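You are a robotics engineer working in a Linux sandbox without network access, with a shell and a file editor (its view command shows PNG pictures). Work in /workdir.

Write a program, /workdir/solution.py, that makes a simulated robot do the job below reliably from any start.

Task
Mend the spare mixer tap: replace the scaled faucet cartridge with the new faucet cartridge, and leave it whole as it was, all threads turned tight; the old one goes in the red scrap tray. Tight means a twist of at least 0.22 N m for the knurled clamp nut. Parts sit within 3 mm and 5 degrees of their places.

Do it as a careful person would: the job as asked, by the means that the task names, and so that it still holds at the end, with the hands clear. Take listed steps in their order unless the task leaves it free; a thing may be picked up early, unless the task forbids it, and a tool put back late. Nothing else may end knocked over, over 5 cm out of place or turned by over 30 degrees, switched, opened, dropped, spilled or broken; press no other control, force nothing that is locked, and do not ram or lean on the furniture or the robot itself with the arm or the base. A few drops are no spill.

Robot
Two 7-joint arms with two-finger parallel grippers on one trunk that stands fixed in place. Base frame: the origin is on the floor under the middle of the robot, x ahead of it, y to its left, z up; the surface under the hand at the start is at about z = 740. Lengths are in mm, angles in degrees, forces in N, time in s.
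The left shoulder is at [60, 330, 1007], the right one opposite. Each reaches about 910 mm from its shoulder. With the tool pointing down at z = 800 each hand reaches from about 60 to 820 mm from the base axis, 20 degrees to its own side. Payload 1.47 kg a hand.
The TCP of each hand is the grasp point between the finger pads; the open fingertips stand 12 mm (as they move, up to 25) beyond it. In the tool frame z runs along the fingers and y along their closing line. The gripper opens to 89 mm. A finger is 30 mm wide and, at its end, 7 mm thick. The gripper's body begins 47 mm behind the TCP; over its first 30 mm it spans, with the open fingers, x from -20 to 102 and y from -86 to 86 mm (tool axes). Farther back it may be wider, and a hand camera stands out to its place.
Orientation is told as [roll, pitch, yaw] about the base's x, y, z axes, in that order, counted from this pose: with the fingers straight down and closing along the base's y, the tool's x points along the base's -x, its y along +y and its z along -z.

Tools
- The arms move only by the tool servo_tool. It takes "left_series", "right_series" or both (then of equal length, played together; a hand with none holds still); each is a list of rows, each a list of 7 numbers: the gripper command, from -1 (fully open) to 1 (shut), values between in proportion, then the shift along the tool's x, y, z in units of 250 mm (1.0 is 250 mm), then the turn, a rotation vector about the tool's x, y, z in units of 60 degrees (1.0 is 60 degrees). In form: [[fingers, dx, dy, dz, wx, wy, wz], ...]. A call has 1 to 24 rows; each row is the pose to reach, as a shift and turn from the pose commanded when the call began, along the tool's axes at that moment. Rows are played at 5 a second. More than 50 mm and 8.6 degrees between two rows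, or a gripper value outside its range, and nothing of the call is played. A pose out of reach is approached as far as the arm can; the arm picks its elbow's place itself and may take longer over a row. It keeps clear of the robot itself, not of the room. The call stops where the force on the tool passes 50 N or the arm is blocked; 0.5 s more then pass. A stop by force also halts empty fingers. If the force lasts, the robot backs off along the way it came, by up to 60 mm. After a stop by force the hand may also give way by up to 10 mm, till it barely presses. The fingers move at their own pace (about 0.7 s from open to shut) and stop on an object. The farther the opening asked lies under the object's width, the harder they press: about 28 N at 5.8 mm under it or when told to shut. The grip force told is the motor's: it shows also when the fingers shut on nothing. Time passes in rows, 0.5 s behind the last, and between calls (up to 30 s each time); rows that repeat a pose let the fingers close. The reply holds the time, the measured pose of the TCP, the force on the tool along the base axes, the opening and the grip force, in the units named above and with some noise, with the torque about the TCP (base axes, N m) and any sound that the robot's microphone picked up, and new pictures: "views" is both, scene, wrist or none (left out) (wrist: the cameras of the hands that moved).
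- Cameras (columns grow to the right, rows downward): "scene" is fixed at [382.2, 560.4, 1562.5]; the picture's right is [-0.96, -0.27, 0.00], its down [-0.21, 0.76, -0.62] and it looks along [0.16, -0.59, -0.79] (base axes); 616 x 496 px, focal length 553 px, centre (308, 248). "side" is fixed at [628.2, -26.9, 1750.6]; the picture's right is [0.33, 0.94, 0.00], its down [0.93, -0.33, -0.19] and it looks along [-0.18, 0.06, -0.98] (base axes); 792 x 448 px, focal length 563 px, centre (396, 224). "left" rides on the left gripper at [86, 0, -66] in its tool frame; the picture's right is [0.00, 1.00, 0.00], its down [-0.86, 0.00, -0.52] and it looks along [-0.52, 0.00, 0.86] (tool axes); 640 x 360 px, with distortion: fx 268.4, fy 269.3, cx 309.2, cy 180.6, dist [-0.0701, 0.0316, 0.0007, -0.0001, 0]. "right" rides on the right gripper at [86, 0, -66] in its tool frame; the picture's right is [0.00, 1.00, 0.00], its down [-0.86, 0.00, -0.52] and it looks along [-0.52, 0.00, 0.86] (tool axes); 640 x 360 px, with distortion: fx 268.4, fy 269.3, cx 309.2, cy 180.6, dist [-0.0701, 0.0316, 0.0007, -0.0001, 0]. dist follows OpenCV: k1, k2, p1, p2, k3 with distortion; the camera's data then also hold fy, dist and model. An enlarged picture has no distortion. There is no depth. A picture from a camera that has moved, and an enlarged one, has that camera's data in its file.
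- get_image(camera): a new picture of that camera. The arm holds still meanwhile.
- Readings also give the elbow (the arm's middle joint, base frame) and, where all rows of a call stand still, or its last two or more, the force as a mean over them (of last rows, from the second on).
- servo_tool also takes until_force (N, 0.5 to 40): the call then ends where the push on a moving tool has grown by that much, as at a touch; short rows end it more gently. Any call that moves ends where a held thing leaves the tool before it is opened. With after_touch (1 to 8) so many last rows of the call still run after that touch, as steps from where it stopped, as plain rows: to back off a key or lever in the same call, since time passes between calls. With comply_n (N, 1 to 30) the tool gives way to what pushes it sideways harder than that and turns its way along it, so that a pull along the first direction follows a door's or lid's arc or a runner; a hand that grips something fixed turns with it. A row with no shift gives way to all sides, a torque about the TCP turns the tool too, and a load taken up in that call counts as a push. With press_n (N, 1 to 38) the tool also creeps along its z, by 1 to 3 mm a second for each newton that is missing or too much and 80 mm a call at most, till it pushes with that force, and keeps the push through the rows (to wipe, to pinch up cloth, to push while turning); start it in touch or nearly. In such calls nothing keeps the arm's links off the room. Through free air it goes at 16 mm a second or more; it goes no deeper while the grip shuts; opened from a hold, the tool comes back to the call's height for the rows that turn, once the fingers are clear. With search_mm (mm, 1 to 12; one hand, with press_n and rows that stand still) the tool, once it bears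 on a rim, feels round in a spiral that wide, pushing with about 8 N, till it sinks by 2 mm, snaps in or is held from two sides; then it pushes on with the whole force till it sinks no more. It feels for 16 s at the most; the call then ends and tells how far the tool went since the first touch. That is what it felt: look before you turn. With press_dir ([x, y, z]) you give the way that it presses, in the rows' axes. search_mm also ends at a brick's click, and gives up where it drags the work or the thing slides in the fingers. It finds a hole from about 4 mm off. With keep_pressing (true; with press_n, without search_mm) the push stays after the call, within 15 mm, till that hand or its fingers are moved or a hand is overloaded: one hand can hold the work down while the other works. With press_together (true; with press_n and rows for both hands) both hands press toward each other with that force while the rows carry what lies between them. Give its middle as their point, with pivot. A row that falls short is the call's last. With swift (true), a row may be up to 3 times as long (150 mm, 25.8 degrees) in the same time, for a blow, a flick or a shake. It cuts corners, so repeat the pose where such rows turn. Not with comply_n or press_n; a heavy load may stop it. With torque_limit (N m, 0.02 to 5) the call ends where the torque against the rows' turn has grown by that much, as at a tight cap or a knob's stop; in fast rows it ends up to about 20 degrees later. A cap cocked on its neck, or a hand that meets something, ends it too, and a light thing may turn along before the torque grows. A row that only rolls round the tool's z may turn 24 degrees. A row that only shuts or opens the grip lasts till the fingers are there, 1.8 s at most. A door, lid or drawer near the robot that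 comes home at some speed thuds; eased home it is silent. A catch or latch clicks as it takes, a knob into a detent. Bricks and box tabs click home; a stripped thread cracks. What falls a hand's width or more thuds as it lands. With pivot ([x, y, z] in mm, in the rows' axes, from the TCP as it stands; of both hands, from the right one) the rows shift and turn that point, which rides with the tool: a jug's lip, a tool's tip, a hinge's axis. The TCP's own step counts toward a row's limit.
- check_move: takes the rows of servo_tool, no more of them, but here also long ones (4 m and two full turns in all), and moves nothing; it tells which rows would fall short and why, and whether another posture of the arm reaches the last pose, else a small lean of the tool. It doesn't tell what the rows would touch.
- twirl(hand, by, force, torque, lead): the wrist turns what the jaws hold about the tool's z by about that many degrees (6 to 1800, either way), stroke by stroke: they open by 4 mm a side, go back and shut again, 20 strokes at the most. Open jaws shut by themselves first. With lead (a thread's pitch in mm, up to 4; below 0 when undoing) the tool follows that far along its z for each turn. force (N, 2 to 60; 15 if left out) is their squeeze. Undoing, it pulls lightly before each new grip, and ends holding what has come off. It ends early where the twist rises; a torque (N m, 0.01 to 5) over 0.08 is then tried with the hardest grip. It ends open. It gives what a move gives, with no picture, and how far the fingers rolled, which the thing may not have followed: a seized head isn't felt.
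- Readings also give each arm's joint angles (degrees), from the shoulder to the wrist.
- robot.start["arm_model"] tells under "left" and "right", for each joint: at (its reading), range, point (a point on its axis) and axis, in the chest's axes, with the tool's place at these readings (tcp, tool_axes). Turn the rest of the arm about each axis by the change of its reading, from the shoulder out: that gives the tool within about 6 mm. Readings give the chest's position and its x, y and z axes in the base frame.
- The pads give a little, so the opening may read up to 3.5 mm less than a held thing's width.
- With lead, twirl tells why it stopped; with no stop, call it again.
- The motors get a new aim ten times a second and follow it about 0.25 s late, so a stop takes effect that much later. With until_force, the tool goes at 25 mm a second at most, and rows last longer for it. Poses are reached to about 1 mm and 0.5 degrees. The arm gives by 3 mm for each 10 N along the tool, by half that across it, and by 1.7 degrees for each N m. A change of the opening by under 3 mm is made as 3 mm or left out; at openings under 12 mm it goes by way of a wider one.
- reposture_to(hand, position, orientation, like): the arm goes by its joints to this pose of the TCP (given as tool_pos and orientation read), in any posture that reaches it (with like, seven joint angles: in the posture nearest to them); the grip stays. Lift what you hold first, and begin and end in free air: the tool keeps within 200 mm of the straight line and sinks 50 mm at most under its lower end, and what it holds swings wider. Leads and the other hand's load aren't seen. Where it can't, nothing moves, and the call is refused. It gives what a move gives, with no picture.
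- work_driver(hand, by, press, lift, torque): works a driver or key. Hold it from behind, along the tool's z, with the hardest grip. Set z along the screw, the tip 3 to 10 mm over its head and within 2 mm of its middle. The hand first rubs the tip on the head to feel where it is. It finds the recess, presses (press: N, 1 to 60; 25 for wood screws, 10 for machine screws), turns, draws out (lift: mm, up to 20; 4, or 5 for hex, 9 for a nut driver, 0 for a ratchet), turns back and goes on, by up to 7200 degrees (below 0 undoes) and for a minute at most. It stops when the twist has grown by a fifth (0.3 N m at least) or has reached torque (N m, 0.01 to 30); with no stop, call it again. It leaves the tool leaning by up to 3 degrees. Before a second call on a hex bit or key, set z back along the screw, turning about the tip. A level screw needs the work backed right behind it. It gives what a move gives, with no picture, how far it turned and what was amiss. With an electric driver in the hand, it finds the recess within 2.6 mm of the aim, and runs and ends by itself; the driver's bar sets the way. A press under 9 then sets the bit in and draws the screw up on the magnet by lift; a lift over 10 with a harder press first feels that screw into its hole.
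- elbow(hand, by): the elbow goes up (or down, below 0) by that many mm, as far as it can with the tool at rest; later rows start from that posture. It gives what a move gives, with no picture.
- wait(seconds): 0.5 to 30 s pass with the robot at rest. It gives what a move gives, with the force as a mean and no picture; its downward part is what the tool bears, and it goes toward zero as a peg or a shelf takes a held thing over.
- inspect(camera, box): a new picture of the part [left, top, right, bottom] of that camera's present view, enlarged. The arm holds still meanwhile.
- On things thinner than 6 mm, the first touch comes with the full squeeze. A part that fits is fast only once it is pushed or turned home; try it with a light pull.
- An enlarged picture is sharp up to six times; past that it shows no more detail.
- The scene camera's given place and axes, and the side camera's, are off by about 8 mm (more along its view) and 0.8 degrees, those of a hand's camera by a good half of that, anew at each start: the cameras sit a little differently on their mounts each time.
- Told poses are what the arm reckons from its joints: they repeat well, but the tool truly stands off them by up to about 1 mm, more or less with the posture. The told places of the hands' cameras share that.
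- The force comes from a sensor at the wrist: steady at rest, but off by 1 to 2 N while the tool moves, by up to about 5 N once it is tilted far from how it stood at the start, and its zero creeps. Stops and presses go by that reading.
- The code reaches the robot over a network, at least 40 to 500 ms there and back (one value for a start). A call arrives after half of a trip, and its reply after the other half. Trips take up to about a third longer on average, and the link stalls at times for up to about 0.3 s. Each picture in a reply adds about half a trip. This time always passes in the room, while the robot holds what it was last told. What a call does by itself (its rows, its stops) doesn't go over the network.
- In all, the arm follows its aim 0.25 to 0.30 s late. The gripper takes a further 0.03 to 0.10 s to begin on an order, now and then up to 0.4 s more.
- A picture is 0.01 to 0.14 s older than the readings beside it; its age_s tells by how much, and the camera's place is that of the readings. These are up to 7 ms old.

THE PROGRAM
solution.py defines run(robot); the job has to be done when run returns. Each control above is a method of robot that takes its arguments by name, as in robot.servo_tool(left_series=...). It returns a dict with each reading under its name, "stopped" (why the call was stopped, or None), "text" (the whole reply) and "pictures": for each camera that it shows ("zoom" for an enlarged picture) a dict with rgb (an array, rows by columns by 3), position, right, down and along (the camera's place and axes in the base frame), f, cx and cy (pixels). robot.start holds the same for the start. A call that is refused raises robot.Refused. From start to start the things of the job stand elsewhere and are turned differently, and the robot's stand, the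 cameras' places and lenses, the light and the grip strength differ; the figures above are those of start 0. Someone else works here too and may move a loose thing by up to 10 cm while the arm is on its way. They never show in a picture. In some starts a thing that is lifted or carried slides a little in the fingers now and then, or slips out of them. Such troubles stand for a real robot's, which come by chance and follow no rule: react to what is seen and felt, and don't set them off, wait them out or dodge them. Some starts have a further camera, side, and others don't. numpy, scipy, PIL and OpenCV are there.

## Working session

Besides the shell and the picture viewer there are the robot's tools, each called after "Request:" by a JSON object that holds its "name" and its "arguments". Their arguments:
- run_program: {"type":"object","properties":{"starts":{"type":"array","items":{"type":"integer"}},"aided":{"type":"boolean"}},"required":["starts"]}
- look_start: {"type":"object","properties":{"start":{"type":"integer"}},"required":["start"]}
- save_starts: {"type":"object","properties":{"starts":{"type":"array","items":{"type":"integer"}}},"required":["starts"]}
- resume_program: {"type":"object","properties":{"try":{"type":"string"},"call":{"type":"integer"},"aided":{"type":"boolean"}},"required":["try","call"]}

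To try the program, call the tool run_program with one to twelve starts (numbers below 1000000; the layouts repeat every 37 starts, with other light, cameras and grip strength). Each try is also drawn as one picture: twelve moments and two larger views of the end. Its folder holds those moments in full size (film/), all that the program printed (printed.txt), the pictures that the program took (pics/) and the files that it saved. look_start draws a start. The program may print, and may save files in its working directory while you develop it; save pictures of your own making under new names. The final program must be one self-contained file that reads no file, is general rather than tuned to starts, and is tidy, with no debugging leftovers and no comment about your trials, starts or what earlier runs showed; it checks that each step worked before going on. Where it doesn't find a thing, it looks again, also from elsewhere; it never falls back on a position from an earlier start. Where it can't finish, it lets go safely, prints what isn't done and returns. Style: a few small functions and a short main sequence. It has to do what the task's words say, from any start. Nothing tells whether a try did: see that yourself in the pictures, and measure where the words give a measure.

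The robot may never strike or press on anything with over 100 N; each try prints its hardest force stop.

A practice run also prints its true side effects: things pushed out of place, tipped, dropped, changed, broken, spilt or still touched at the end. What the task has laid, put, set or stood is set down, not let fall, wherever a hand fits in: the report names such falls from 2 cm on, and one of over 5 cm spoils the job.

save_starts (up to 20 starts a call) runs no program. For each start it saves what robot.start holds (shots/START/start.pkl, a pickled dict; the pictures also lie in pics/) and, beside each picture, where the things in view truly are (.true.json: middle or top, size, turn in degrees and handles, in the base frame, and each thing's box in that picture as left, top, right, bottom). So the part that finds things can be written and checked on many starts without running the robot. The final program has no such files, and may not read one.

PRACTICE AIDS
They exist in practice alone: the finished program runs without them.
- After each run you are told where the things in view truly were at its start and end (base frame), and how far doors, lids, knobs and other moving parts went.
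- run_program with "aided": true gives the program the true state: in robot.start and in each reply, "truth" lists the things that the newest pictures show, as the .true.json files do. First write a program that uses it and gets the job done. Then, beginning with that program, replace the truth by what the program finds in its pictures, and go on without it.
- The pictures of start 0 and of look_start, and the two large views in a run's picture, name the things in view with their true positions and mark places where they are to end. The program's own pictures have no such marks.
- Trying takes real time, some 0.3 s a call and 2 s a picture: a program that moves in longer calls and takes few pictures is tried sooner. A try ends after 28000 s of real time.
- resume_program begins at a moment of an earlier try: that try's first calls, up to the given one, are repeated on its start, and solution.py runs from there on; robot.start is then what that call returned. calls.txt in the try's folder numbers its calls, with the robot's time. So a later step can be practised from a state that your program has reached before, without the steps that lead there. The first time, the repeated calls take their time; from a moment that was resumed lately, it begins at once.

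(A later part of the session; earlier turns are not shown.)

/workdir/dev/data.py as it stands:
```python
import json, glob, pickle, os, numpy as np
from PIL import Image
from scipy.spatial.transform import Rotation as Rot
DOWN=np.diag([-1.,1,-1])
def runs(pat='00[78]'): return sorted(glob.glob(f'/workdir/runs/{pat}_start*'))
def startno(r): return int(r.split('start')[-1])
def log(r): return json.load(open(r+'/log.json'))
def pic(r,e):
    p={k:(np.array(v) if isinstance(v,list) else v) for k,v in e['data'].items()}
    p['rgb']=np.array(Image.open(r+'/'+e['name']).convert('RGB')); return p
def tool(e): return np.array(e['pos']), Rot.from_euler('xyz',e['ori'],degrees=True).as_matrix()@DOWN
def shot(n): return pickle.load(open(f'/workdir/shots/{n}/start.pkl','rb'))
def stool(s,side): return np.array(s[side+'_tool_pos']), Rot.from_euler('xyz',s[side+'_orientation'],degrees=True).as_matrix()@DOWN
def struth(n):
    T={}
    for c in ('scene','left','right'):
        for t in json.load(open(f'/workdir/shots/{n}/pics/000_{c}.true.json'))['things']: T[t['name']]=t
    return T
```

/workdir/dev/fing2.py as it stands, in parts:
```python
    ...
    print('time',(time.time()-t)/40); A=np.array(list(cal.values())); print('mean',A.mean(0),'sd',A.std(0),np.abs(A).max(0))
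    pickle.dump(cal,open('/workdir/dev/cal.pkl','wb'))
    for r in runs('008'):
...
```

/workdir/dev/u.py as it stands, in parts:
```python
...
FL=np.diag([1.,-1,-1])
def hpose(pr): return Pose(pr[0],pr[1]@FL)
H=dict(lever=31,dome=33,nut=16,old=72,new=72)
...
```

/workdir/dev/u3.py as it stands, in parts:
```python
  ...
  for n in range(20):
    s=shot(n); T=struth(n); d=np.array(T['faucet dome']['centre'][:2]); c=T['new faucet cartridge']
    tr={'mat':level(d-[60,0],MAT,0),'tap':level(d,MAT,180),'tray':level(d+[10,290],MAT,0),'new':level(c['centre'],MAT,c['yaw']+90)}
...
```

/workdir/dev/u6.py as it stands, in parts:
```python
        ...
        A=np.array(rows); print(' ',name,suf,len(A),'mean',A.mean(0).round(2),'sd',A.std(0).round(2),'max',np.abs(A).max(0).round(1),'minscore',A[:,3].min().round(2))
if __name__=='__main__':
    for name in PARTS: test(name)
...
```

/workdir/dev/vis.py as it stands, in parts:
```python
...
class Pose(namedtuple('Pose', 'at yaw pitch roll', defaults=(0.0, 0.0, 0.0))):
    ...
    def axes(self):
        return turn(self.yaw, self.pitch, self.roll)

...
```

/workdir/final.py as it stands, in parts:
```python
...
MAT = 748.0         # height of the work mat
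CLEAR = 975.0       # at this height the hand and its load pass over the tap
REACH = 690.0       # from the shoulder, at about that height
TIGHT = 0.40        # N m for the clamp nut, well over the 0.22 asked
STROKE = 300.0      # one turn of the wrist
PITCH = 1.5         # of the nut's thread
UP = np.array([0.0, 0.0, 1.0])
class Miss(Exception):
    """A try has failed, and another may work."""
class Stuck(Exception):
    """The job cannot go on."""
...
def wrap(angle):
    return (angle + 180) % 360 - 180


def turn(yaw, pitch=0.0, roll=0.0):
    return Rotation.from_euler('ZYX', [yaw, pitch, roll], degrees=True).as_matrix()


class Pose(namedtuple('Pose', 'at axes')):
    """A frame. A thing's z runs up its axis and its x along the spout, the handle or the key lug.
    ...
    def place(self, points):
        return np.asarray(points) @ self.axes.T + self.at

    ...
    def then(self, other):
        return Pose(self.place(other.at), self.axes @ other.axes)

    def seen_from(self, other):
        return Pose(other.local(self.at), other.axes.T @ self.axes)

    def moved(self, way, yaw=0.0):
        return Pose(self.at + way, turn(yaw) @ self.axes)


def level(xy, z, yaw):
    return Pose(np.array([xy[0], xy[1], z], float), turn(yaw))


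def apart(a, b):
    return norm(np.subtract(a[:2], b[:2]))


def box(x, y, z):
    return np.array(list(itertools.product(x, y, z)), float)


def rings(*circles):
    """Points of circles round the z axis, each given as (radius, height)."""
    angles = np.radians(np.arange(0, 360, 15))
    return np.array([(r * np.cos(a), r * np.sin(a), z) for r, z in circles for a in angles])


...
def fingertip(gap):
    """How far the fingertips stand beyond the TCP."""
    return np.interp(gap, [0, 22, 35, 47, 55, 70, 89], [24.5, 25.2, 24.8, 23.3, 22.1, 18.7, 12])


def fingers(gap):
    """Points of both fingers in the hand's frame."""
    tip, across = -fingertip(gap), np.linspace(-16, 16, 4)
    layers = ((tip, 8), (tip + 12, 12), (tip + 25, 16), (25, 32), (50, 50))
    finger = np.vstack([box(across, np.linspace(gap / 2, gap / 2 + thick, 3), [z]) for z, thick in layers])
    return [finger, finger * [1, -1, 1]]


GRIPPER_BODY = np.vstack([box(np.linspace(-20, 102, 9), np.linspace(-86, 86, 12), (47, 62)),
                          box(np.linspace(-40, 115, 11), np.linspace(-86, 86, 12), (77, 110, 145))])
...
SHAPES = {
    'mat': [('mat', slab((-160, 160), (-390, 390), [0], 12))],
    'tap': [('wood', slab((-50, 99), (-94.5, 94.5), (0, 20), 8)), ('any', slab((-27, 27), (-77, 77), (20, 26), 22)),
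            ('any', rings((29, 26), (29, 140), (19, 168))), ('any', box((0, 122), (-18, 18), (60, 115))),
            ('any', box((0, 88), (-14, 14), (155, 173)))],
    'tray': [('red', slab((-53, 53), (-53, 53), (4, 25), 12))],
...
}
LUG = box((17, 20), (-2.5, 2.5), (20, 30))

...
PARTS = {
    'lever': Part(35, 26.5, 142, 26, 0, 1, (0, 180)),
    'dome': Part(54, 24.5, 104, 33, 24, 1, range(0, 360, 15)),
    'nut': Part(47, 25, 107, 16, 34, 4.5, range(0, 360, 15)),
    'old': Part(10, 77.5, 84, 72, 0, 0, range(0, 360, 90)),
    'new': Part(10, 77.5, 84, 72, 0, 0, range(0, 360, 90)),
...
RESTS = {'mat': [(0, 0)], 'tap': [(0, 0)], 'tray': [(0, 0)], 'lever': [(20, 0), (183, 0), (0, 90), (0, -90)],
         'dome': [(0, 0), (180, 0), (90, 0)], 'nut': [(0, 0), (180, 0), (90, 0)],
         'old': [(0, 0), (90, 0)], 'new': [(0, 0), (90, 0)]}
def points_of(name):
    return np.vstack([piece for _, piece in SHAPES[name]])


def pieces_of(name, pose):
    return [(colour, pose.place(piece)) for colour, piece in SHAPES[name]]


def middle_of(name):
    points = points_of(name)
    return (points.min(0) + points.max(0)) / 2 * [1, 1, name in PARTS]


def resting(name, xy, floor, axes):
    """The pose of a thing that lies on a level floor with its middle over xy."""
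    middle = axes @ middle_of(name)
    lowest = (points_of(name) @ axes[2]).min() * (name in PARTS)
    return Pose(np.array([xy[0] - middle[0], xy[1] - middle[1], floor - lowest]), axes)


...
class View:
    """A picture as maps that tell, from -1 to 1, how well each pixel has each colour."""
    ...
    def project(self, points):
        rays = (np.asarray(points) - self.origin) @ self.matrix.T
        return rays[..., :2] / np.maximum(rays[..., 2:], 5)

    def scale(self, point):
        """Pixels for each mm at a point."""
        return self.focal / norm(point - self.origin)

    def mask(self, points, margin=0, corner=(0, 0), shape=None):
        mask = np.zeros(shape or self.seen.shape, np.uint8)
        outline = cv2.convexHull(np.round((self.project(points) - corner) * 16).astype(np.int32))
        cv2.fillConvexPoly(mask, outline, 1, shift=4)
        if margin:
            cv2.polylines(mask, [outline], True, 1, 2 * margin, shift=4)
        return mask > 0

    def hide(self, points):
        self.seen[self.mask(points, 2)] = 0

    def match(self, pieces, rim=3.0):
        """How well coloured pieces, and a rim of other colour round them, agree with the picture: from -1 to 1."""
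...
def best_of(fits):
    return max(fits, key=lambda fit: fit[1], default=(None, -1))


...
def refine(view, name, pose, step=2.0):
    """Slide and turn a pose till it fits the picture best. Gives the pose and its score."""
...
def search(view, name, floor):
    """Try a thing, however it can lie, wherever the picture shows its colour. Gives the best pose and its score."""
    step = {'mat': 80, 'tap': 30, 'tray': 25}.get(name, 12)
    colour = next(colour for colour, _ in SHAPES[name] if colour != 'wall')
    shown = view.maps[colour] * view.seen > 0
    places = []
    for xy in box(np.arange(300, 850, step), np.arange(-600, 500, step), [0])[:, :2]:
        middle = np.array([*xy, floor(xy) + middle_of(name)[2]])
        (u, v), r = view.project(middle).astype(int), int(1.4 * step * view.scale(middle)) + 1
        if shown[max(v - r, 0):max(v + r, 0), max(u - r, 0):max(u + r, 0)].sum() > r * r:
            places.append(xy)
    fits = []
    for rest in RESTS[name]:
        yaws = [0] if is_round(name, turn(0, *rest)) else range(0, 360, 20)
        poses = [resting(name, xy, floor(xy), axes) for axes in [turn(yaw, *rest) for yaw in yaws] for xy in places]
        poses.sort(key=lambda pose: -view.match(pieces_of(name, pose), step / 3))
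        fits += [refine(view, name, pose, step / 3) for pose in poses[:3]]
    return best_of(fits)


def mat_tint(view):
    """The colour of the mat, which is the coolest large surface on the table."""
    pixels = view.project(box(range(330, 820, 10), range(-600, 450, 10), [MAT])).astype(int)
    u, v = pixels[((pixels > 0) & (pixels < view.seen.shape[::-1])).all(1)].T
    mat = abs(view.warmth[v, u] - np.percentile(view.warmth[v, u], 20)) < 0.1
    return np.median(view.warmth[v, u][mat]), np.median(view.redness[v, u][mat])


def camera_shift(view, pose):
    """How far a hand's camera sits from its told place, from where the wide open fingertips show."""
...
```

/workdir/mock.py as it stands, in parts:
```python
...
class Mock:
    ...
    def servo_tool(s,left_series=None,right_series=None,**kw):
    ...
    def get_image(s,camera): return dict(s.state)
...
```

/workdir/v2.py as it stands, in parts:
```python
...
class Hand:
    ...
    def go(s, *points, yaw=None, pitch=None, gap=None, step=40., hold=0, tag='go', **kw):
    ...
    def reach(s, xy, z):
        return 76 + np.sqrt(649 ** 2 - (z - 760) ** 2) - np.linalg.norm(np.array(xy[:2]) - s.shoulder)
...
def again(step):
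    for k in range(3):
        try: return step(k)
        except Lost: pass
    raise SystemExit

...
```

```bash
cd /workdir && python - <<'EOF'
s=open('final.py').read()
s=s.replace("CLEAR = 975.0       # at this height the hand and its load pass over the tap\nREACH = 690.0       # from the shoulder, at about that height",
            "CLEAR = 970.0       # at this height the hand and its load pass over the tap\nREACH = 688.0       # from the shoulder, at that height")
s=s.replace("LUG = box((17, 20), (-2.5, 2.5), (20, 30))","LUG = box((17, 21), (-2.5, 2.5), (24, 31.5))")
s=s.replace("""        middle = np.array([*xy, floor(xy) + middle_of(name)[2]])
        (u, v), r = view.project(middle).astype(int), int(1.4 * step * view.scale(middle)) + 1
        if shown[max(v - r, 0):max(v + r, 0), max(u - r, 0):max(u + r, 0)].sum() > r * r:
            places.append(xy)
""","""        if floor(xy):
            middle = np.array([*xy, floor(xy) + height])
            (u, v), r = view.project(middle).astype(int), int(1.4 * step * view.scale(middle)) + 1
            if shown[max(v - r, 0):max(v + r, 0), max(u - r, 0):max(u + r, 0)].sum() > r * r:
                places.append(xy)
""").replace("""    shown = view.maps[colour] * view.seen > 0
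    places = []
""","""    shown, height, places = view.maps[colour] * view.seen > 0, middle_of(name)[2], []
""")
s+='''

# ------------------------------------------------------------------------------------------------ motion

class Hand:
    """An arm with its gripper and its camera. load names the part that it holds, and grasp is its pose on that part."""

    def __init__(self, robot, side):
        self.robot, self.side, self.sign = robot, side, 1 if side == 'left' else -1
        self.shoulder = np.array([60.0, 330.0 * self.sign])
        self.opening, self.load, self.grasp, self.other, self.heard = 89, None, None, None, ''
        self.read(robot.start)
        plain = View(robot.start['pictures'][side])
        self.tint, self.camera = mat_tint(plain), camera_shift(plain, self.pose)

    def read(self, reply):
        roll, pitch, yaw = reply[self.side + '_orientation']
        self.pose = Pose(np.array(reply[self.side + '_tool_pos'], float), turn(yaw + 180, -pitch, -roll))
        self.force, self.twist = np.array(reply[self.side + '_force']), reply[self.side + '_moment'][2]
        self.gap, self.joints = reply[self.side + '_finger_gap'], reply[self.side + '_joint angles']
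        self.heard += ''.join(line for line in reply.get('text', '').splitlines() if 'heard' in line)

    def view(self, reply=None):
        """A picture from the hand's camera, less what the fingers and their load cover."""
        reply = reply or self.robot.get_image(camera=self.side)
        self.read(reply)
        view = View(reply['pictures'][self.side], self.pose.axes @ self.camera, self.tint)
        for points in fingers(self.gap):
            view.hide(self.pose.place(points))
        if self.load:
            view.hide(self.pose.place(self.grasp.local(points_of(self.load))))
        return view

    def bearing(self, at):
        return np.degrees(np.arctan2(at[1] - self.shoulder[1], at[0] - self.shoulder[0]))

    def wrist(self, pose):
        return wrap(pose.yaw - self.bearing(pose.at))

    def reaches(self, pose):
        centre = pose.place(247 * UP)
        return abs(self.wrist(pose)) < 170 and np.hypot(apart(centre, self.shoulder) - 76, centre[2] - 1007) < 646

    def over(self, at, yaw=None):
        """The highest pose of use over a place. Unless a yaw is asked, the camera is on the shoulder's side."""
        height = 760 + np.sqrt(max(646 ** 2 - (apart(at, self.shoulder) - 76) ** 2, 0))
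        return level(at, min(height, CLEAR), self.bearing(at) - 150 * self.sign if yaw is None else yaw)

    def play(self, rows, **options):
        """Run rows of shifts and turns in the hand's frame. Gives why the call stopped, if it did."""
        rows = np.array(rows, float) / [250, -250, -250, 60, -60, -60]
        series = [[1 - self.opening / 44.5, *row] for row in rows.tolist()]
        reply = self.robot.servo_tool(**{self.side + '_series': series}, **options)
        self.read(reply)
        stopped = reply['stopped'] or ''
        if self.load and (self.gap < PARTS[self.load].width - 5 or 'left the tool' in stopped):
            self.load = None
            raise Miss('the fingers are empty')
        return stopped

    def jaws(self, opening):
        if opening != self.opening:
            self.opening = opening
            self.play([[0] * 6])

    def shut(self, name):
        """Shut on a part, and give way to it if it pushes from the side."""
        self.jaws(0)
        if abs(self.gap - PARTS[name].width) > 4.5:
            self.let_go(name)
            raise Miss('the grip is not right')
        self.load = name
        for _ in range(3):
            push = self.force @ self.pose.axes[:, 1]
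            if abs(push) > 1.5:
                self.play([[0, 0.17 * push, 0, 0, 0, 0]] * 2)

    def let_go(self, name):
        self.load = None
        self.jaws(PARTS[name].width + 26)

    def press(self, force, rows=10, **options):
        return self.play([[0] * 6] * rows, press_n=force, **options)

    def stroke(self, by, rise=0.0, pace=23.5, **options):
        """Roll about the hand's own axis, anticlockwise from above."""
        count = max(1, int(np.ceil(abs(by) / pace)))
        return self.play(np.outer(np.arange(1, count + 1) / count, [0, 0, rise, 0, 0, by]), **options)

    def feel(self, at, force=4):
        """Creep to a place, unless something is in the way. Tells whether it was."""
        way = self.pose.local(at)
        count = int(np.clip(np.ceil(norm(way) / 4), 1, 24))
        return bool(self.play(np.outer(np.arange(1, count + 1) / count, [*way, 0, 0, 0]), until_force=force))

    def move(self, target, within=1.2):
        """Go straight to a pose. The wrist turns the way that keeps it in its range."""
        for _ in range(4):
            here = self.pose
            start, end = (Rotation.from_matrix(pose.axes).as_euler('ZYX', degrees=True) for pose in (here, target))
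            swing = end - start
            swing[0] = self.wrist(target) - self.wrist(here) + self.bearing(target.at) - self.bearing(here.at)
            if norm(target.at - here.at) < within and norm(swing) < 0.7 * within:
                return
            count = int(1.5 * max(norm(target.at - here.at) / 48, abs(swing).sum() / 8.2)) + 1
            steps = np.linspace(0, 1, min(count, 23) + 1)[1:]
            rows = [[*here.local(target.at) * s, *Rotation.from_matrix(here.axes.T @ turn(*start + swing * s)).as_rotvec(degrees=True)]
                    for s in (3 * steps ** 2 - 2 * steps ** 3) * min(1, 23 / count)]
            if self.play(rows + rows[-1:]):
                raise Miss('the hand met something')
        if norm(target.at - self.pose.at) > within + 3:
            self.unfold(target.at)
            raise Miss('the arm fell short')

    def rise(self):
        top = self.over(self.pose.at, self.pose.yaw)
        if self.pose.at[2] < top.at[2]:
            self.move(top, 6)

    def unfold(self, toward):
        """Bring the arm, high over the bench, into the posture with the upper arm leaning forward."""
        self.rise()
        bearing = -self.sign * np.clip(-self.sign * self.bearing(toward), -10, 45)
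        at = self.shoulder + 560 * turn(bearing)[:2, 0]
        try:
            self.read(self.robot.reposture_to(hand=self.side, position=[*at.tolist(), 1050.0],
                                              orientation=[0.0, 0.0, float(bearing + 30 * self.sign)],
                                              like=[float(-self.sign * bearing), 20, 0, 80, 0, 80, -150]))
        except self.robot.Refused:
            pass

    def park(self):
        home = level((300, 420 * self.sign), 1020, 180 + 45 * self.sign)
        if apart(self.pose.at, home.at) > 30:
            self.rise()
            self.move(home, 15)

    def travel(self, target, within=1.2):
        """Go to a pose: up, across and down, with the other hand out of the way."""
        self.other.park()
        top = self.over(target.at, target.yaw)
        swing = self.wrist(top) - self.wrist(self.pose)
        if apart(self.pose.at, top.at) > 10 or abs(swing) > 20:
            self.rise()
            if self.joints[1] < 0 and apart(top.at, self.shoulder) > 500:
                self.unfold(top.at)
            swing = self.wrist(top) - self.wrist(self.pose)
            if abs(swing) > 45:
                self.stroke(swing)
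            self.move(top, 6)
        self.move(target, within)


# --------------------------------------------------------------------------------------------- the bench

class Bench:
    """The two hands, and what is known of the things before them."""

    def __init__(self, robot):
        self.hands = right, left = Hand(robot, 'right'), Hand(robot, 'left')
        right.other, left.other = left, right
        self.worker = self.eye = right
        self.poses = {}                                     # of the things that stand loose
        self.on_tap = {'lever', 'dome', 'nut', 'old'}
        self.seated = {}                                    # the height felt of each part before it was taken off

    def covers(self, name, at):
        outline, local = SHAPES[name][0][1][:, :2], self.poses[name].local([at[0], at[1], MAT])[:2]
        return bool((local > outline.min(0)).all() and (local < outline.max(0)).all())

    def floor(self, name, at):
        """The height at which a thing would lie at a place, or None where it is not sought."""
        if name != 'mat' and not self.covers('mat', at):
            return None
        under = [rise for other, rise in (('tap', 20), ('tray', 4)) if name in PARTS and self.covers(other, at)]
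        return MAT + sum(under)

    def screen(self, view, name):
        """Blank out of a view what could be taken for a part: the table and the other things."""
        view.seen *= view.mask(self.poses['mat'].place(points_of('mat')))
        for other, pose in self.poses.items():
            for colour, piece in pieces_of(other, pose):
                if other != name and colour not in ('mat', 'red') and (colour != 'wood' or name == 'old'):
                    view.hide(piece)

    def spot(self, views, name):
        """Find a thing in some views: where it was, or else anywhere. Tells whether it shows."""
        for view in views:
            if name in PARTS:
                self.screen(view, name)
        pose, score = best_of(refine(view, name, self.poses[name]) for view in views if name in self.poses)
        if score < 0.55:
            pose, score = best_of([(pose, score)] + [search(view, name, lambda at: self.floor(name, at)) for view in views])
        if score > 0.42:
            self.poses[name] = pose
        return score > 0.42

    def look(self, name, at):
        """Look for a thing from over a place, or from as near to it as a hand gets."""
        if name == 'tap' and self.seated:
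            self.eye = self.worker
        elif apart(at, self.eye.shoulder) > max(REACH + 10, apart(at, self.eye.other.shoulder)):
            self.eye = self.eye.other
        hand = self.eye
        way = np.subtract(at[:2], hand.shoulder)
        if not hand.load:
            hand.rise()
            hand.opening = 89
        hand.travel(hand.over(hand.shoulder + way * min(1, REACH / norm(way))), 6)
        return self.spot([hand.view()], name)

    def locate(self, name):
        """Find a thing and see it from above. If it is not at its last place, look from all over the bench."""
        last = self.poses[name].at if name in self.poses else self.eye.pose.at
        places = sorted(box((460, 640), range(-400, 401, 200), [0]), key=lambda at: apart(at, last))
        for at in [last] + places:
            if self.look(name, at) and (apart(self.poses[name].at, at) < 30 or self.look(name, self.poses[name].at)):
                return self.poses[name]
        self.poses.pop(name, None) if name in PARTS else None
        if name in PARTS:
            self.on_tap.add(name)
        raise Miss(f'cannot see the {name}')

    def verify(self, hand, name, within):
        """Look at a part from close by. It has to be about where it was."""
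        view, last = hand.view(), self.poses[name]
        self.screen(view, name)
        pose, score = refine(view, name, last)
        if score < 0.25 or apart(pose.at, last.at) > within:
            raise Miss('it is not where it was')
        self.poses[name] = pose
        return pose

    def room(self, points, but=None, floor=MAT):
        """The least distance from points to the things on the bench, and to the leaflet that leans behind it."""
        least = (self.poses['mat'].at[0] + 160 + 0.55 * (points[:, 2] - 740) - points[:, 0]).min()
        for name, pose in self.poses.items():
            frame = level(pose.at, 0, pose.yaw)
            local = frame.local(points)
            for _, piece in pieces_of(name, pose):
                low, high = frame.local(piece).min(0), frame.local(piece).max(0)
                if name != but and high[2] > floor + 1:
                    outside = np.maximum((low - local) * [1, 1, 0], local - high).clip(0)
                    least = min(least, norm(outside, axis=1).min())
        return least

    def elbow_room(self, hand, name, pose):
        """The room that a hand has at a pose with its fingers open round a part; none if it cannot get there."""
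        points = pose.place(np.vstack([GRIPPER_BODY, *fingers(PARTS[name].width + 26)]))
        return self.room(points, name, self.floor(name, pose.at) or MAT) if hand.reaches(pose) else 0

    def free_spot(self, hand, users):
        """A pose on the mat for a hand's load: clear of all else, in reach of its users, and near the tap."""
        name, choices = hand.load, []
        for at in self.poses['mat'].place(box(range(-90, 91, 20), range(-320, 321, 20), [0])):
            if all(420 < apart(at, user.shoulder) < REACH - 15 for user in users) and apart(at, hand.pose.at) > 90:
                pose = resting(name, at, MAT, turn(hand.over(at).yaw - hand.grasp.yaw, *RESTS[name][0]))
                room = min(self.room(np.vstack([pose.place(points_of(name)), pose.at + rings((50, 5), (25, 5))])),
                           self.elbow_room(hand, name, pose.then(hand.grasp)))
                choices.append((pose, min(room, 35) - 0.03 * apart(at, self.poses['tap'].at) if room > 5 else -99))
        pose, merit = best_of(choices)
        if pose is None or merit == -99:
            raise Stuck('there is no free place on the mat')
        return pose

    def seat(self, name):
        """A part's pose on the tap. A cartridge's key lug points away from the spout."""
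        return self.poses['tap'].then(level((0, 0), PARTS[name].seat, 180 * (name in ('old', 'new'))))


# ------------------------------------------------------------------------------------- handling the parts

def grip(hand, name, grasp, quarter=0):
    """Shut on a part. A first grip and a quarter turn to a second one bring its axis onto the hand's."""
    hand.shut(name)
    if quarter:
        hand.let_go(name)
        hand.stroke(quarter)
        hand.shut(name)
        grasp = level((0, 0), grasp.at[2], grasp.yaw + quarter)
    hand.grasp = grasp


def find_lug(bench, hand):
    """Turn the hand over the new cartridge till its key lug shows, and take the cartridge's yaw from that."""
    for by in (0, 100, 200, 300):
        pose = bench.poses['new']
        high = hand.over(pose.at)
        eye = level(pose.at, min(pose.at[2] + 160, high.at[2]), high.yaw + by * hand.sign)
        if bench.elbow_room(hand, 'new', eye) < 10:
            eye = hand.over(pose.at, eye.yaw)
        hand.travel(eye, 6)
        view = hand.view()
        pose = refine(view, 'new', pose)[0]
        turned = [pose._replace(axes=turn(eye.yaw + off)) for off in range(-60, 61)]
        pose, score = best_of((pose, view.match([('white', pose.place(LUG))], 2)) for pose in turned)
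        if score > 0.42:
            bench.poses['new'] = pose
            return
    raise Miss('cannot see the key lug')


def pick_up(bench, hand, name):
    """Take a loose part, looking at it again on the way down."""
    part, bench.eye = PARTS[name], hand
    if bench.poses[name].axes[2, 2] < 0.8:
        raise Stuck('it does not lie the right way up')
    if name == 'new':
        find_lug(bench, hand)

    def room(by):
        return bench.elbow_room(hand, name, bench.poses[name].then(level((0, 0), part.grip, by)))

    def swing(by):
        return hand.wrist(bench.poses[name].moved(0, by)) - hand.wrist(hand.pose)
    by = max(part.turns, key=lambda by: min(room(by), 20) - 0.02 * abs(swing(by)))
    if room(by) < 4:
        raise Miss('there is no room for the hand')
    quarters = [q for q in (90, -90) if name != 'lever' and abs(swing(by + q) - swing(by)) < 100
                and min(room(by + q / 2), room(by + q)) > 8]
    grasp = level((0, 0), part.grip, by)
    hand.opening = part.width + 26
    hand.travel(bench.poses[name].then(grasp).moved(45 * UP), 3)
    target = bench.verify(hand, name, 15).then(grasp)
    hand.move(target.moved(45 * UP), 2)
    if hand.feel(target.at, 5) and hand.pose.at[2] > target.at[2] + 3:
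        raise Miss('the fingers met something')
    hand.move(bench.verify(hand, name, 6).then(grasp))
    offset = bench.poses[name].local(hand.pose.at)
    grip(hand, name, hand.pose.seen_from(bench.poses[name])._replace(at=offset * [1, 0, 1]), *quarters[:1])
    del bench.poses[name]


def put_down(bench, hand, pose):
    """Set a hand's load down by feel."""
    name, target, bench.eye = hand.load, pose.then(hand.grasp), hand
    hand.travel(target.moved(min(70, hand.over(target.at).at[2] - target.at[2]) * UP), 3)
    if not hand.feel(target.at - 10 * UP) or hand.pose.at[2] > target.at[2] + 24:
        raise Miss('the place is not as it looked')
    hand.let_go(name)
    bench.poses[name] = pose
    bench.locate(name)


def hover(bench):
    """Bring the worker over the tap. Where the fingers felt its axis is kept, unless the picture shows it moved."""
    felt = bench.poses['tap'].at
    if apart(bench.locate('tap').at, felt) < 7:
        bench.poses['tap'] = bench.poses['tap']._replace(at=felt)


def feel_top(bench, name):
    """Touch a part on the tap with the fingertips. Gives how far it stands over its seat."""
    hand, part = bench.worker, PARTS[name]
    hover(bench)
    top = bench.seat(name).place((part.height + fingertip(part.tips)) * UP)
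    hand.opening = part.tips
    hand.play([[0] * 6] * 3)
    hand.move(hand.over(top, top_yaw(hand, bench.seat(name))))
    if not hand.feel(top - 6 * UP):
        bench.on_tap.discard(name)
        raise Miss('it is not on the tap')
    return hand.pose.at[2] - top[2]


def top_yaw(hand, seat):
    """The yaw along the spout, with the camera toward the robot if the wrist allows."""
    return min((seat.yaw, seat.yaw + 180), key=lambda yaw: abs(hand.wrist(level(seat.at, 0, yaw)) + 120 * hand.sign))


def regrip(bench, wrist):
    """Let the nut go, turn the wrist to an angle and take the nut again."""
    hand = bench.worker
    height = hand.pose.at[2]
    hand.let_go('nut')
    hand.stroke(wrist - hand.wrist(hand.pose))
    hand.move(level(bench.poses['tap'].at, height, hand.pose.yaw))
    hand.shut('nut')


def unscrew(bench, risen):
    """Undo the nut stroke by stroke, till it follows a light pull."""
    hand, lead = bench.worker, PITCH * STROKE / 360
    for _ in range(9):
        if risen > PARTS['nut'].proud:
            height = hand.pose.at[2]
            hand.play([[0, 0, 3, 0, 0, 0]] * 3)
            if hand.pose.at[2] > height + 1.5 and hand.force[2] > -2.5:
                return
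            hand.play([[0, 0, -3, 0, 0, 0]])
        regrip(bench, -STROKE / 2)
        hand.stroke(STROKE, lead)
        risen += lead
    hand.let_go('nut')
    raise Miss('it does not come undone')


def take_off(bench, name):
    """Take the topmost part off the tap."""
    hand, part = bench.worker, PARTS[name]
    height = feel_top(bench, name)
    bench.seated.setdefault(name, height)
    hand.play([[0, 0, 4, 0, 0, 0]])
    hand.let_go(name)
    seat = bench.seat(name).moved(height * UP)
    if hand.feel(seat.place(part.grip * UP), 5) and hand.pose.at[2] > seat.at[2] + part.grip + 3:
        raise Miss('the fingers met something')
    quarter = 0 if name == 'lever' else -90 * np.sign(hand.wrist(hand.pose))
    grip(hand, name, level((0, 0), part.grip, hand.pose.yaw - seat.yaw), quarter)
    if quarter:
        bench.poses['tap'].at[:2] = hand.pose.at[:2]
    if name == 'nut':
        unscrew(bench, height - bench.seated[name])
    start = hand.pose.at
    if hand.feel(start + min(40, CLEAR - start[2]) * UP, 25) or hand.force[2] < -5:
        hand.feel(start, 25)
        hand.let_go(name)
        raise Miss('it does not come off')
    bench.on_tap.discard(name)


def set_on(bench, name, attempt):
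    """Lower the worker's load onto its seat. Where it meets a rim, feel for the way in. Then let go."""
    hand, part = bench.worker, PARTS[name]
    hover(bench)
    seat = bench.seat(name)
    if name in ('nut', 'dome'):
        seat = level(seat.at, seat.at[2], hand.pose.yaw - hand.grasp.yaw)
    nudge = (0, 0, 3, -3)[attempt % 4]
    target = seat.then(hand.grasp).then(level((nudge, 0), 0, nudge))
    hand.travel(hand.over(target.at, target.yaw))
    hand.heard = ''
    hand.feel(target.at - 5 * UP)
    for _ in range(3):
        height = hand.pose.at[2]
        if height < target.at[2] + part.proud + 3:
            break
        if 'held from two sides' not in hand.press(8, 3, search_mm=6):
            raise Miss('it does not go on')
        if hand.pose.at[2] > height - 2:
            break
    hand.let_go(name)
    bench.on_tap.add(name)


def tighten(hand):
    """Turn on by small steps while the twist on the resting wrist grows. Tells whether it is enough."""
    for step in range(16):
        hand.play([[0, 0, 0, 0, 0, -2.5]] * 4)
        if hand.twist > TIGHT or (step > 2 and hand.twist < 0.08) or hand.wrist(hand.pose) < -165:
            break
    return hand.twist > 0.75 * TIGHT


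def screw_on(bench, height):
    """Run the nut down stroke by stroke, slowly on the last half turn, and tighten it."""
    hand, turned = bench.worker, 0
    hand.play([[0, 0, 4, 0, 0, 0]])
    hand.let_go('nut')
    hand.feel(bench.seat('nut').place((height + PARTS['nut'].grip) * UP), 5)
    thread = 360 * PARTS['nut'].proud / PITCH
    for _ in range(16):
        if not hand.load or hand.wrist(hand.pose) < 10 - STROKE / 2:
            regrip(bench, STROKE / 2)
        start = hand.wrist(hand.pose)
        by = start + STROKE / 2
        if not turned:
            stopped = hand.stroke(-by, press_n=4)
        elif turned + by < thread - 120:
            stopped = hand.stroke(-by, -PITCH * by / 360, torque_limit=0.5)
        else:
            stopped = hand.stroke(-min(by, 150), -PITCH * min(by, 150) / 360, 6.5, torque_limit=0.15)
        if stopped and tighten(hand):
            return hand.let_go('nut')
        turned += start - hand.wrist(hand.pose)
    hand.let_go('nut')
    raise Miss('it does not get tight')


def press_home(hand):
    """Push a part down with the fingertips till it is heard to snap in."""
    for force in (26, 34):
        hand.press(force)
        hand.play([[0, 0, 0.3 * force, 0, 0, 0]] * 2)
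        if 'snap' in hand.heard:
            return
    raise Miss('it does not snap in')


def lay_aside(bench, name, users):
    """See that a part lies on the mat, if it is on the tap or in a hand."""
    if name in bench.on_tap:
        take_off(bench, name)
    for hand in bench.hands:
        if hand.load == name:
            put_down(bench, hand, bench.free_spot(hand, {hand, *users}))


def fetch(bench, hand, name):
    """Get a loose part into a hand; by way of the other hand where it lies out of reach."""
    if apart(bench.locate(name).at, hand.shoulder) > REACH + 10 and bench.eye is not hand:
        pick_up(bench, hand.other, name)
        lay_aside(bench, name, [hand])
    if bench.eye is not hand:
        bench.eye = hand
        bench.locate(name)
    pick_up(bench, hand, name)


# ------------------------------------------------------------------------------------------------- steps

def survey(bench, name, attempt):
    """Find a thing in the first pictures, or look round for it."""
    if attempt or not bench.spot([hand.view(hand.robot.start) for hand in bench.hands], name):
        bench.locate(name)


def choose_worker(bench, name, attempt):
    """The right hand works at the tap, unless that is at the end of its reach."""
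    bench.worker = bench.eye = min(bench.hands, key=lambda hand: max(apart(bench.poses['tap'].at, hand.shoulder), REACH - 25))
    bench.locate('tap')
    bench.worker = bench.eye


def remove(bench, name, attempt):
    lay_aside(bench, name, [])
    if name not in bench.poses:
        bench.locate(name)


def scrap(bench, name, attempt):
    hand = min(bench.hands, key=lambda hand: apart(bench.poses['tray'].at, hand.shoulder))
    if apart(bench.poses['tray'].at, bench.worker.shoulder) < REACH:
        hand = bench.worker
    if name in bench.on_tap:
        take_off(bench, name)
    if hand.load != name:
        lay_aside(bench, name, [hand])
        fetch(bench, hand, name)
    tray = bench.locate('tray')
    put_down(bench, hand, resting(name, tray.at, MAT + 4, turn(hand.over(tray.at).yaw - hand.grasp.yaw)))
    if not bench.covers('tray', bench.poses[name].at):
        raise Miss('it is not in the tray')


def fit(bench, name, attempt):
    hand, part = bench.worker, PARTS[name]
    seated = bench.seated['old' if name == 'new' else name]
    bench.seated[name] = seated
    lay_aside(bench, name, [hand])
    fetch(bench, hand, name)
    set_on(bench, name, attempt)
    height = feel_top(bench, name)
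    if name != 'new' and height < seated + part.proud + 4:
        screw_on(bench, height) if name == 'nut' else press_home(hand)
        height = feel_top(bench, name)
    if abs(height - seated) > 2.2:
        raise Miss('it is not down on its seat')


def persist(bench, step, name):
    for attempt in range(6):
        try:
            return step(bench, name, attempt)
        except Miss as miss:
            print(f'{step.__name__} {name}: {miss}')
    raise Stuck('six tries have failed')


def withdraw(bench):
    """Set down whatever is held, and take the hands away."""
    for hand in sorted(bench.hands, key=lambda hand: not hand.load):
        try:
            if hand.load:
                put_down(bench, hand, bench.free_spot(hand, [hand]))
            hand.park()
        except (Miss, Stuck, hand.robot.Refused) as trouble:
            print(f'the {hand.side} hand could not withdraw: {trouble}')


def run(robot):
    bench = Bench(robot)
    steps = [(survey, 'mat'), (survey, 'tap'), (survey, 'tray'), (survey, 'new'), (choose_worker, 'tap'),
             (remove, 'lever'), (remove, 'dome'), (remove, 'nut'), (scrap, 'old'),
             (fit, 'new'), (fit, 'nut'), (fit, 'dome'), (fit, 'lever')]
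    try:
        while steps:
            persist(bench, *steps[0])
            steps.pop(0)
        print('The tap is mended.')
    except (Stuck, robot.Refused) as trouble:
        print(f'Stopped: {trouble}. Not done:', ', '.join(f'{step.__name__} {name}' for step, name in steps))
    withdraw(bench)
'''
open('final.py','w').write(s)
EOF
python -c "import final"; wc -l final.py
```

```text
893 final.py
```

```bash
cd /workdir && python - <<'EOF'
s=open('final.py').read()
def rep(a,b):
    global s
    assert s.count(a)==1,(s.count(a),a)
    s=s.replace(a,b)
rep("""        self.opening, self.load, self.grasp, self.other, self.heard = 89, None, None, None, ''
""","""        self.load = self.grasp = self.other = None
        self.opening, self.heard, self.cramped = 89, '', False
""")
rep("""            self.unfold(target.at)
            raise Miss('the arm fell short')""","""            self.cramped = True
            raise Miss('the arm fell short')""")
rep('''upper arm leaning forward."""
        self.rise()
''','''upper arm leaning forward."""
        self.cramped = False
''')
rep("""        if apart(self.pose.at, top.at) > 10 or abs(swing) > 20:
            self.rise()
            if self.joints[1] < 0 and apart(top.at, self.shoulder) > 500:""","""        if apart(self.pose.at, top.at) > 10 or abs(swing) > 20 or self.cramped:
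            self.rise()
            if self.cramped or (self.joints[1] < 0 and apart(top.at, self.shoulder) > 500):""")
rep("""        self.worker = self.eye = right
        self.poses = {}                                     # of the things that stand loose
        self.on_tap = {'lever', 'dome', 'nut', 'old'}
        self.seated = {}                                    # the height felt of each part before it was taken off
""","""        self.worker, self.eye = None, right                 # the hand that works at the tap, and the one that looks
        self.poses = {}                                     # of the things that stand loose
        self.on_tap = {'lever', 'dome', 'nut', 'old'}
        self.seated = {}                                    # for each seat, the height felt before the tap was stripped
""")
rep("if name == 'tap' and self.seated:","if name == 'tap' and self.worker:")
rep("""        if not hand.load:
            hand.rise()
            hand.opening = 89
""","")
rep("""                return self.poses[name]
        self.poses.pop(name, None) if name in PARTS else None
        if name in PARTS:
            self.on_tap.add(name)
""","""                self.on_tap.discard(name)
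                return self.poses[name]
        if name in PARTS:
            self.poses.pop(name, None)
            self.on_tap.add(name)
""")
a=s.index("    def free_spot("); b=s.index("    def seat(")
s=s[:a]+'''    def free_spot(self, hand, users):
        """A pose on the mat for a hand's load: clear of all else, in reach of its users, and near the tap.
        The little ground that both hands reach is kept for passing things between them."""
        name, choices = hand.load, []
        for x, y, _ in box(range(-110, 111, 20), range(-320, 321, 20), [0]):
            at = self.poses['mat'].place([x, y, 0])
            if all(420 < apart(at, user.shoulder) < REACH - 10 for user in users) and apart(at, hand.pose.at) > 90:
                pose = resting(name, at, MAT, turn(hand.over(at).yaw - hand.grasp.yaw, *RESTS[name][0]))
                room = min(self.room(np.vstack([pose.place(points_of(name)), pose.at + rings((50, 5), (25, 5))])),
                           self.elbow_room(hand, name, pose.then(hand.grasp)), 120 - abs(x), 35)
                shared = apart(at, hand.other.shoulder) < REACH + 40
                choices += [(pose, room - 0.03 * apart(at, self.poses['tap'].at) - 15 * shared)] * bool(room > 5)
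        if not choices:
            raise Stuck('there is no free place on the mat')
        return best_of(choices)[0]

'''+s[b:]
rep("""    offset = bench.poses[name].local(hand.pose.at)
    grip(hand, name, hand.pose.seen_from(bench.poses[name])._replace(at=offset * [1, 0, 1]), *quarters[:1])
""","""    grip(hand, name, grasp, *quarters[:1])
""")
rep("""        hand.shut(name)
        grasp = level((0, 0), grasp.at[2], grasp.yaw + quarter)
    hand.grasp = grasp
""","""        hand.shut(name)
    hand.grasp = grasp.moved(0, quarter)
""")
a=s.index("def feel_top("); b=s.index("def regrip(")
s=s[:a]+'''def feel_top(bench, name):
    """Touch a part on the tap with the fingertips. Gives how far it stands over its seat."""
    hand, part = bench.worker, PARTS[name]
    hover(bench)
    seat = bench.seat(name)
    top = seat.place((part.height + fingertip(part.tips)) * UP)
    along_spout = [hand.over(top, seat.yaw + by) for by in (0, 180)]
    hand.jaws(part.tips)
    hand.travel(min(along_spout, key=lambda pose: abs(hand.wrist(pose) + 120 * hand.sign)))
    if not hand.feel(top + (bench.seated.get(part.seat, -3) - 3) * UP):
        bench.on_tap.discard(name)
        raise Miss('it is not on the tap')
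    return hand.pose.at[2] - top[2]


'''+s[b:]
rep("bench.seated.setdefault(name, height)","seated = bench.seated.setdefault(part.seat, height)")
rep("unscrew(bench, height - bench.seated[name])","unscrew(bench, height - seated)")
rep("""    seated = bench.seated['old' if name == 'new' else name]
    bench.seated[name] = seated
""","""    seated = bench.seated[part.seat]
""")
rep("""    bench.worker = bench.eye = min(bench.hands,""","""    bench.eye = min(bench.hands,""")
open('final.py','w').write(s)
EOF
cat > dev/sim.py <<'EOF'
"""Crude kinematic world with drawn pictures, to catch logic errors before a slow run."""
import sys, time; sys.path.insert(0,'/workdir'); sys.path.insert(0,'/workdir/dev')
from u import *
import final
COL=dict(mat=(110,130,150),wood=(190,135,105),any=(140,135,128),red=(190,40,40),wall=(120,118,112),metal=(160,155,148),hole=(100,118,138),brass=(200,150,40),khaki=(150,130,95),blue=(50,80,160),white=(190,190,195),dark=(20,20,20))
class Sim:
    class Refused(Exception): pass
    def __init__(s,n,troubles=()):
        st=shot(n); T=struth(n); d=np.array(T['faucet dome']['centre'][:2]); c=T['new faucet cartridge']
        s.P={'mat':level(d-[60,0],MAT,0),'tap':level(d,MAT,180),'tray':level(d+[10,290],MAT,0),'new':level(c['centre'],MAT,c['yaw']+90)}
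        for k in('old','nut','dome','lever'): s.P[k]=s.seat(k)
        s.H={k:hpose(stool(st,k)) for k in('left','right')}; s.gap={'left':89,'right':89}; s.held={'left':None,'right':None}
        s.pic=st['pictures']; s.t=0; s.turned=1100; s.j2={'left':-20,'right':-20}; s.text=''; s.calls=0; s.pics=0; s.troubles=list(troubles); s.fz=0; s.mz=0
        s.start=s.reply(); s.start['pictures']={k:s.render(k) for k in s.H}
    def seat(s,k): return s.P['tap'].then(level((0,0),PARTS[k].seat,180*(k in('old','new'))))
    def reply(s,stopped=None):
        r=dict(time=s.t,stopped=stopped,text=s.text); s.text=''
        for k,h in s.H.items():
            y,p,ro=Rotation.from_matrix(h.axes).as_euler('ZYX',degrees=True)
            r.update({k+'_tool_pos':list(h.at.round(1)),k+'_orientation':[-ro,-p,wrap(y-180)],k+'_force':[0,0,s.fz],k+'_moment':[0,0,s.mz],k+'_finger_gap':s.gap[k],k+'_joint angles':[0,s.j2[k],0,0,0,0,0]})
        return r
    def render(s,k):
        p=dict(s.pic[k]); h=s.H[k]; A=h.axes@FL
        p.update(position=h.place([86,0,66]),right=A@[0,1,0],down=A@[-.857,0,-.515],along=A@[-.515,0,.857],dist=[0]*5,rgb=np.full((360,640,3),(200,190,180),np.uint8))
        v=View(p); im=p['rgb']; things=[]
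        for n,q in s.P.items():
            pcs=pieces_of(n,q)
            if n=='tap': pcs=pcs[:2]+[('any',q.place(rings((27,26),(27,118))))]+pcs[3:4]
            if n=='new':
                pcs=pcs+[('white',q.place(LUG))] if q.axes[:,0]@(v.origin-q.at)>20 else pcs
            things.append((-1e4 if n=='mat' else -5e3 if n in('tray','tap') else q.at[2],pcs))
        g=s.gap[k]/2; tip=-fingertip(s.gap[k])
        things.append((1e4,[('dark',h.place(np.vstack([box((-15,15),(a*g,a*(g+7)),(tip,tip+14)),box((-15,15),(a*g,a*(g+20)),[25])]))) for a in(1,-1)]))
        for _,pcs in sorted(things,key=lambda t:t[0]):
            for c,q in pcs:
                if c=='mat':
                    for x in range(-160,160,40):
                        for y in range(-390,390,60):
                            w=s.P['mat'].place(box((x,x+40),(y,y+60),[0]))
                            if ((w-v.origin)@p['along']).min()>10: im[v.mask(w)]=COL[c]
                elif ((q-v.origin)@p['along']).min()>10: im[v.mask(q)]=COL[c]
        return p
    def get_image(s,camera):
        s.t+=.7; s.pics+=1; return dict(s.reply(),pictures={camera:s.render(camera)})
    def reposture_to(s,hand,position,orientation,like=None):
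        s.H[hand]=Pose(np.array(position),turn(orientation[2]+180,-orientation[1],-orientation[0])); s.j2[hand]=20; s.t+=3; s.carry(hand); return s.reply()
    def carry(s,k):
        if s.held[k]: n,g=s.held[k]; s.P[n]=s.H[k].then(g)
    def ontap(s,n): return apart(s.P[n].at,s.P['tap'].at)<8
    def depth(s,k):
        h=s.H[k]
        if s.held[k]:
            n=s.held[k][0]; p=s.P[n]
            if s.ontap(n):
                z=s.seat(n).at[2]+((1100-s.turned)/240 if n=='nut' else 0)
                if n in('new','lever') and abs(wrap(p.yaw-s.seat(n).yaw))>6: z+=14
                return z-p.at[2]
            return MAT+4*(apart(p.at,s.P['tray'].at)<50)-p.place(points_of(n))[:,2].min()
        tops=[s.P[n].at[2]+PARTS[n].height for n in PARTS if s.ontap(n) and apart(h.at,s.P[n].at)<10 and (s.gap[k]<PARTS[n].width-3)]
        return max(tops+[MAT])-(h.at[2]-fingertip(s.gap[k]))
    def servo_tool(s,left_series=None,right_series=None,**kw):
        s.calls+=1; stopped=None; s.fz=0
        for k,rows in(('left',left_series),('right',right_series)):
            if rows is None: continue
            assert 1<=len(rows)<=24,len(rows); json.dumps([rows,kw])
            a=np.array([[0]*7]+rows); d=np.diff(a,axis=0); assert np.abs(a[:,0]).max()<=1
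            assert np.linalg.norm(d[:,1:4],axis=1).max()*250<=50,d
            assert np.linalg.norm(d[:,4:],axis=1).max()*60<=(24 if np.abs(d[:,4:6]).max()==0 else 8.6),np.linalg.norm(d[:,4:],axis=1)*60
            want=(1-rows[-1][0])*44.5; h0=s.H[k]
            if s.held[k] and want>5: s.held[k]=None
            if not s.held[k]:
                old=s.gap[k]; s.gap[k]=want
                near=[n for n in PARTS if norm(s.P[n].place(PARTS[n].grip*UP)-h0.at)<8 and old>PARTS[n].width>want]
                if near:
                    n=near[-1]; g=s.P[n].seen_from(h0); s.gap[k]=PARTS[n].width
                    if s.ontap(n): h0=s.H[k]=h0.moved(h0.axes[:,1]*g.at[1])
                    s.held[k]=n,g._replace(at=g.at*[1,0,1]); s.carry(k)
            done=0
            for row in rows:
                s.t+=.2; prev=s.H[k]; row=np.array(row)
                s.H[k]=h0.then(Pose(row[1:4]*[250,-250,-250],Rotation.from_rotvec(row[4:]*[60,-60,-60],degrees=True).as_matrix())); s.carry(k)
                sh=np.array([60,330*(1 if k=='left' else -1)]); w=s.H[k].place(247*UP)
                if np.hypot(apart(w,sh)-76,w[2]-1007)>650: print('OUT OF REACH',k,s.H[k].at)
                if abs(wrap(s.H[k].yaw-np.degrees(np.arctan2(*(s.H[k].at[:2]-sh)[::-1]))))>173: print('WRIST',k,s.H[k].at,s.H[k].yaw)
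                if s.held[k] and s.held[k][0]=='nut' and s.ontap('nut') and s.P['nut'].at[2]<862:
                    s.turned=max(0,s.turned-wrap(s.H[k].yaw-prev.yaw)); s.mz=max(0,s.turned-1080)*.03
                    if s.turned>0:
                        dz=s.seat('nut').at[2]+(1100-s.turned)/240-s.P['nut'].at[2]; s.fz=dz*3; s.H[k]=s.H[k].moved(dz*UP); s.carry(k)
                    if s.mz>kw.get('torque_limit',9): stopped='torque grew'; break
                dp=s.depth(k)
                if dp>0:
                    s.H[k]=s.H[k].moved(dp*UP); s.carry(k)
                    if 'until_force' in kw and s.H[k].at[2]<h0.at[2]: stopped='force changed'; break
                    if dp>2: print('HIT',k,s.H[k].at,dp)
                for tr in s.troubles:
                    if tr[0]=='slip' and s.held[k] and s.held[k][0]==tr[1] and s.t>tr[2] and s.H[k].at[2]>860 and not s.ontap(tr[1]):
                        s.P[tr[1]]=resting(tr[1],s.H[k].at[:2]+[10,25],MAT,turn(tr[4] if len(tr)>4 else 140,*RESTS[tr[1]][tr[3]])); s.held[k]=None; s.gap[k]=0; s.troubles.remove(tr); stopped='the held thing left the tool'; print('SLIP',tr)
                    elif tr[0]=='move' and s.t>tr[2] and apart(s.H[k].at,s.P[tr[1]].at)<20 and s.H[k].at[2]<tr[3] and not s.held[k]:
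                        s.P[tr[1]]=s.P[tr[1]].moved(np.array(tr[4],float)); s.troubles.remove(tr); print('MOVE',tr)
                if stopped: break
            if 'search_mm' in kw: stopped='held from two sides'
            if kw.get('press_n',0)>20: s.text='heard: snap'
            s.t+=.8
        return s.reply(stopped)
def main(n,troubles=()):
    r=Sim(n,troubles); t=time.time(); P=final.persist
    def persist(bench,step,name):
        P(bench,step,name)
        if VERBOSE: print(f'{r.t:.0f}s cpu {time.time()-t:.0f}',step.__name__,name,(r.P[name].at-r.P['tap'].at).round(0),bench.eye.side)
    final.persist=persist; final.run(r); final.persist=P
    print(n,'t',round(r.t),'cpu',round(time.time()-t),'calls',r.calls,'pics',r.pics,'turned',round(r.turned),[(k,(r.P[k].at-r.seat(k).at).round(1).tolist(),round(wrap(r.P[k].yaw-r.seat(k).yaw))) for k in('new','lever')],'old',(r.P['old'].at-r.P['tray'].at).round())
VERBOSE=True
if __name__=='__main__':
    main(int(sys.argv[1]),eval(sys.argv[2]) if len(sys.argv)>2 else ())
EOF
cd dev && time python sim.py 0
```

```text
0s cpu 2 survey mat [-60.   0.   0.] right
0s cpu 3 survey tap [0. 0. 0.] right
0s cpu 3 survey tray [ 10. 290.   0.] right
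0s cpu 4 survey new [-108. -216.    0.] right
8s cpu 4 choose_worker tap [0. 0. 0.] right
remove lever: the grip is not right
remove lever: the grip is not right
remove lever: the grip is not right
remove lever: the grip is not right
remove lever: the grip is not right
remove lever: the grip is not right
Stopped: six tries have failed. Not done: remove lever, remove dome, remove nut, scrap old, fit new, fit nut, fit dome, fit lever
0 t 92 cpu 4 calls 57 pics 7 turned 1100 [('new', [-108.0, -216.0, -84.0], -99), ('lever', [0.0, 0.0, 0.0], 0)] old [ -10. -290.   84.]
real	0m4.673s
user	0m4.688s
sys	0m0.171s
```

```bash
cd /workdir/dev && sed -i 's/n=near\[-1\]/n=near[0]/' sim.py && time python sim.py 0; python sim.py 6;  python sim.py 13
```

```text
0s cpu 2 survey mat [-60.   0.   0.] right
0s cpu 3 survey tap [0. 0. 0.] right
0s cpu 3 survey tray [ 10. 290.   0.] right
0s cpu 4 survey new [-108. -216.    0.] right
8s cpu 4 choose_worker tap [0. 0. 0.] right
36s cpu 4 remove lever [  21. -338.    6.] right
75s cpu 5 remove dome [  31. -220.    0.] right
146s cpu 5 remove nut [-129.  180.    0.] right
216s cpu 6 scrap old [ 10. 290.   4.] left
278s cpu 7 fit new [ 0. -0. 84.] right
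374s cpu 7 fit nut [  0.   0. 107.] right
418s cpu 8 fit dome [ -1.  -0. 104.] right
459s cpu 8 fit lever [ -1.   0. 142.] right
The tap is mended.
0 t 464 cpu 8 calls 214 pics 42 turned 1095 [('new', [0.0, -0.0, 0.0], -2), ('lever', [-0.8, 0.0, 0.0], 0)] old [0. 0. 4.]
0s cpu 2 survey mat [-60.   0.   0.] right
0s cpu 3 survey tap [0. 0. 0.] right
0s cpu 3 survey tray [ 10. 290.   0.] right
0s cpu 4 survey new [  56. -193.    0.] right
9s cpu 4 choose_worker tap [0. 0. 0.] left
37s cpu 4 remove lever [-119.  339.    6.] left
76s cpu 5 remove dome [-130.  200.    0.] left
150s cpu 5 remove nut [-130. -180.    0.] left
186s cpu 5 scrap old [ 10. 290.   4.] left
270s cpu 7 fit new [ 0. -0. 84.] left
368s cpu 7 fit nut [ -0.   0. 107.] left
417s cpu 8 fit dome [ -0.   0. 104.] left
459s cpu 8 fit lever [ -0.  -0. 142.] left
The tap is mended.
6 t 465 cpu 8 calls 214 pics 40 turned 1095 [('new', [0.0, -0.0, 0.0], 1), ('lever', [-0.2, -0.0, 0.0], 0)] old [-0. -0.  4.]
0s cpu 2 survey mat [-60.   0.   0.] right
0s cpu 3 survey tap [0. 0. 0.] right
0s cpu 3 survey tray [ 10. 290.   0.] right
0s cpu 4 survey new [   2. -151.    0.] right
9s cpu 4 choose_worker tap [0. 0. 0.] right
37s cpu 4 remove lever [ -97. -196.    6.] right
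75s cpu 5 remove dome [ -30. -300.    0.] right
149s cpu 6 remove nut [-150. -300.    0.] right
224s cpu 6 scrap old [ 11. 290.   4.] left
279s cpu 7 fit new [-0.  0. 84.] right
377s cpu 8 fit nut [  0.   0. 107.] right
428s cpu 8 fit dome [  0.   0. 104.] right
470s cpu 9 fit lever [ -0.  -0. 142.] right
The tap is mended.
13 t 475 cpu 9 calls 219 pics 41 turned 1095 [('new', [-0.0, 0.0, 0.0], 1), ('lever', [-0.1, -0.0, 0.0], 0)] old [1. 0. 4.]
real	0m8.666s
user	0m8.483s
sys	0m0.461s
```

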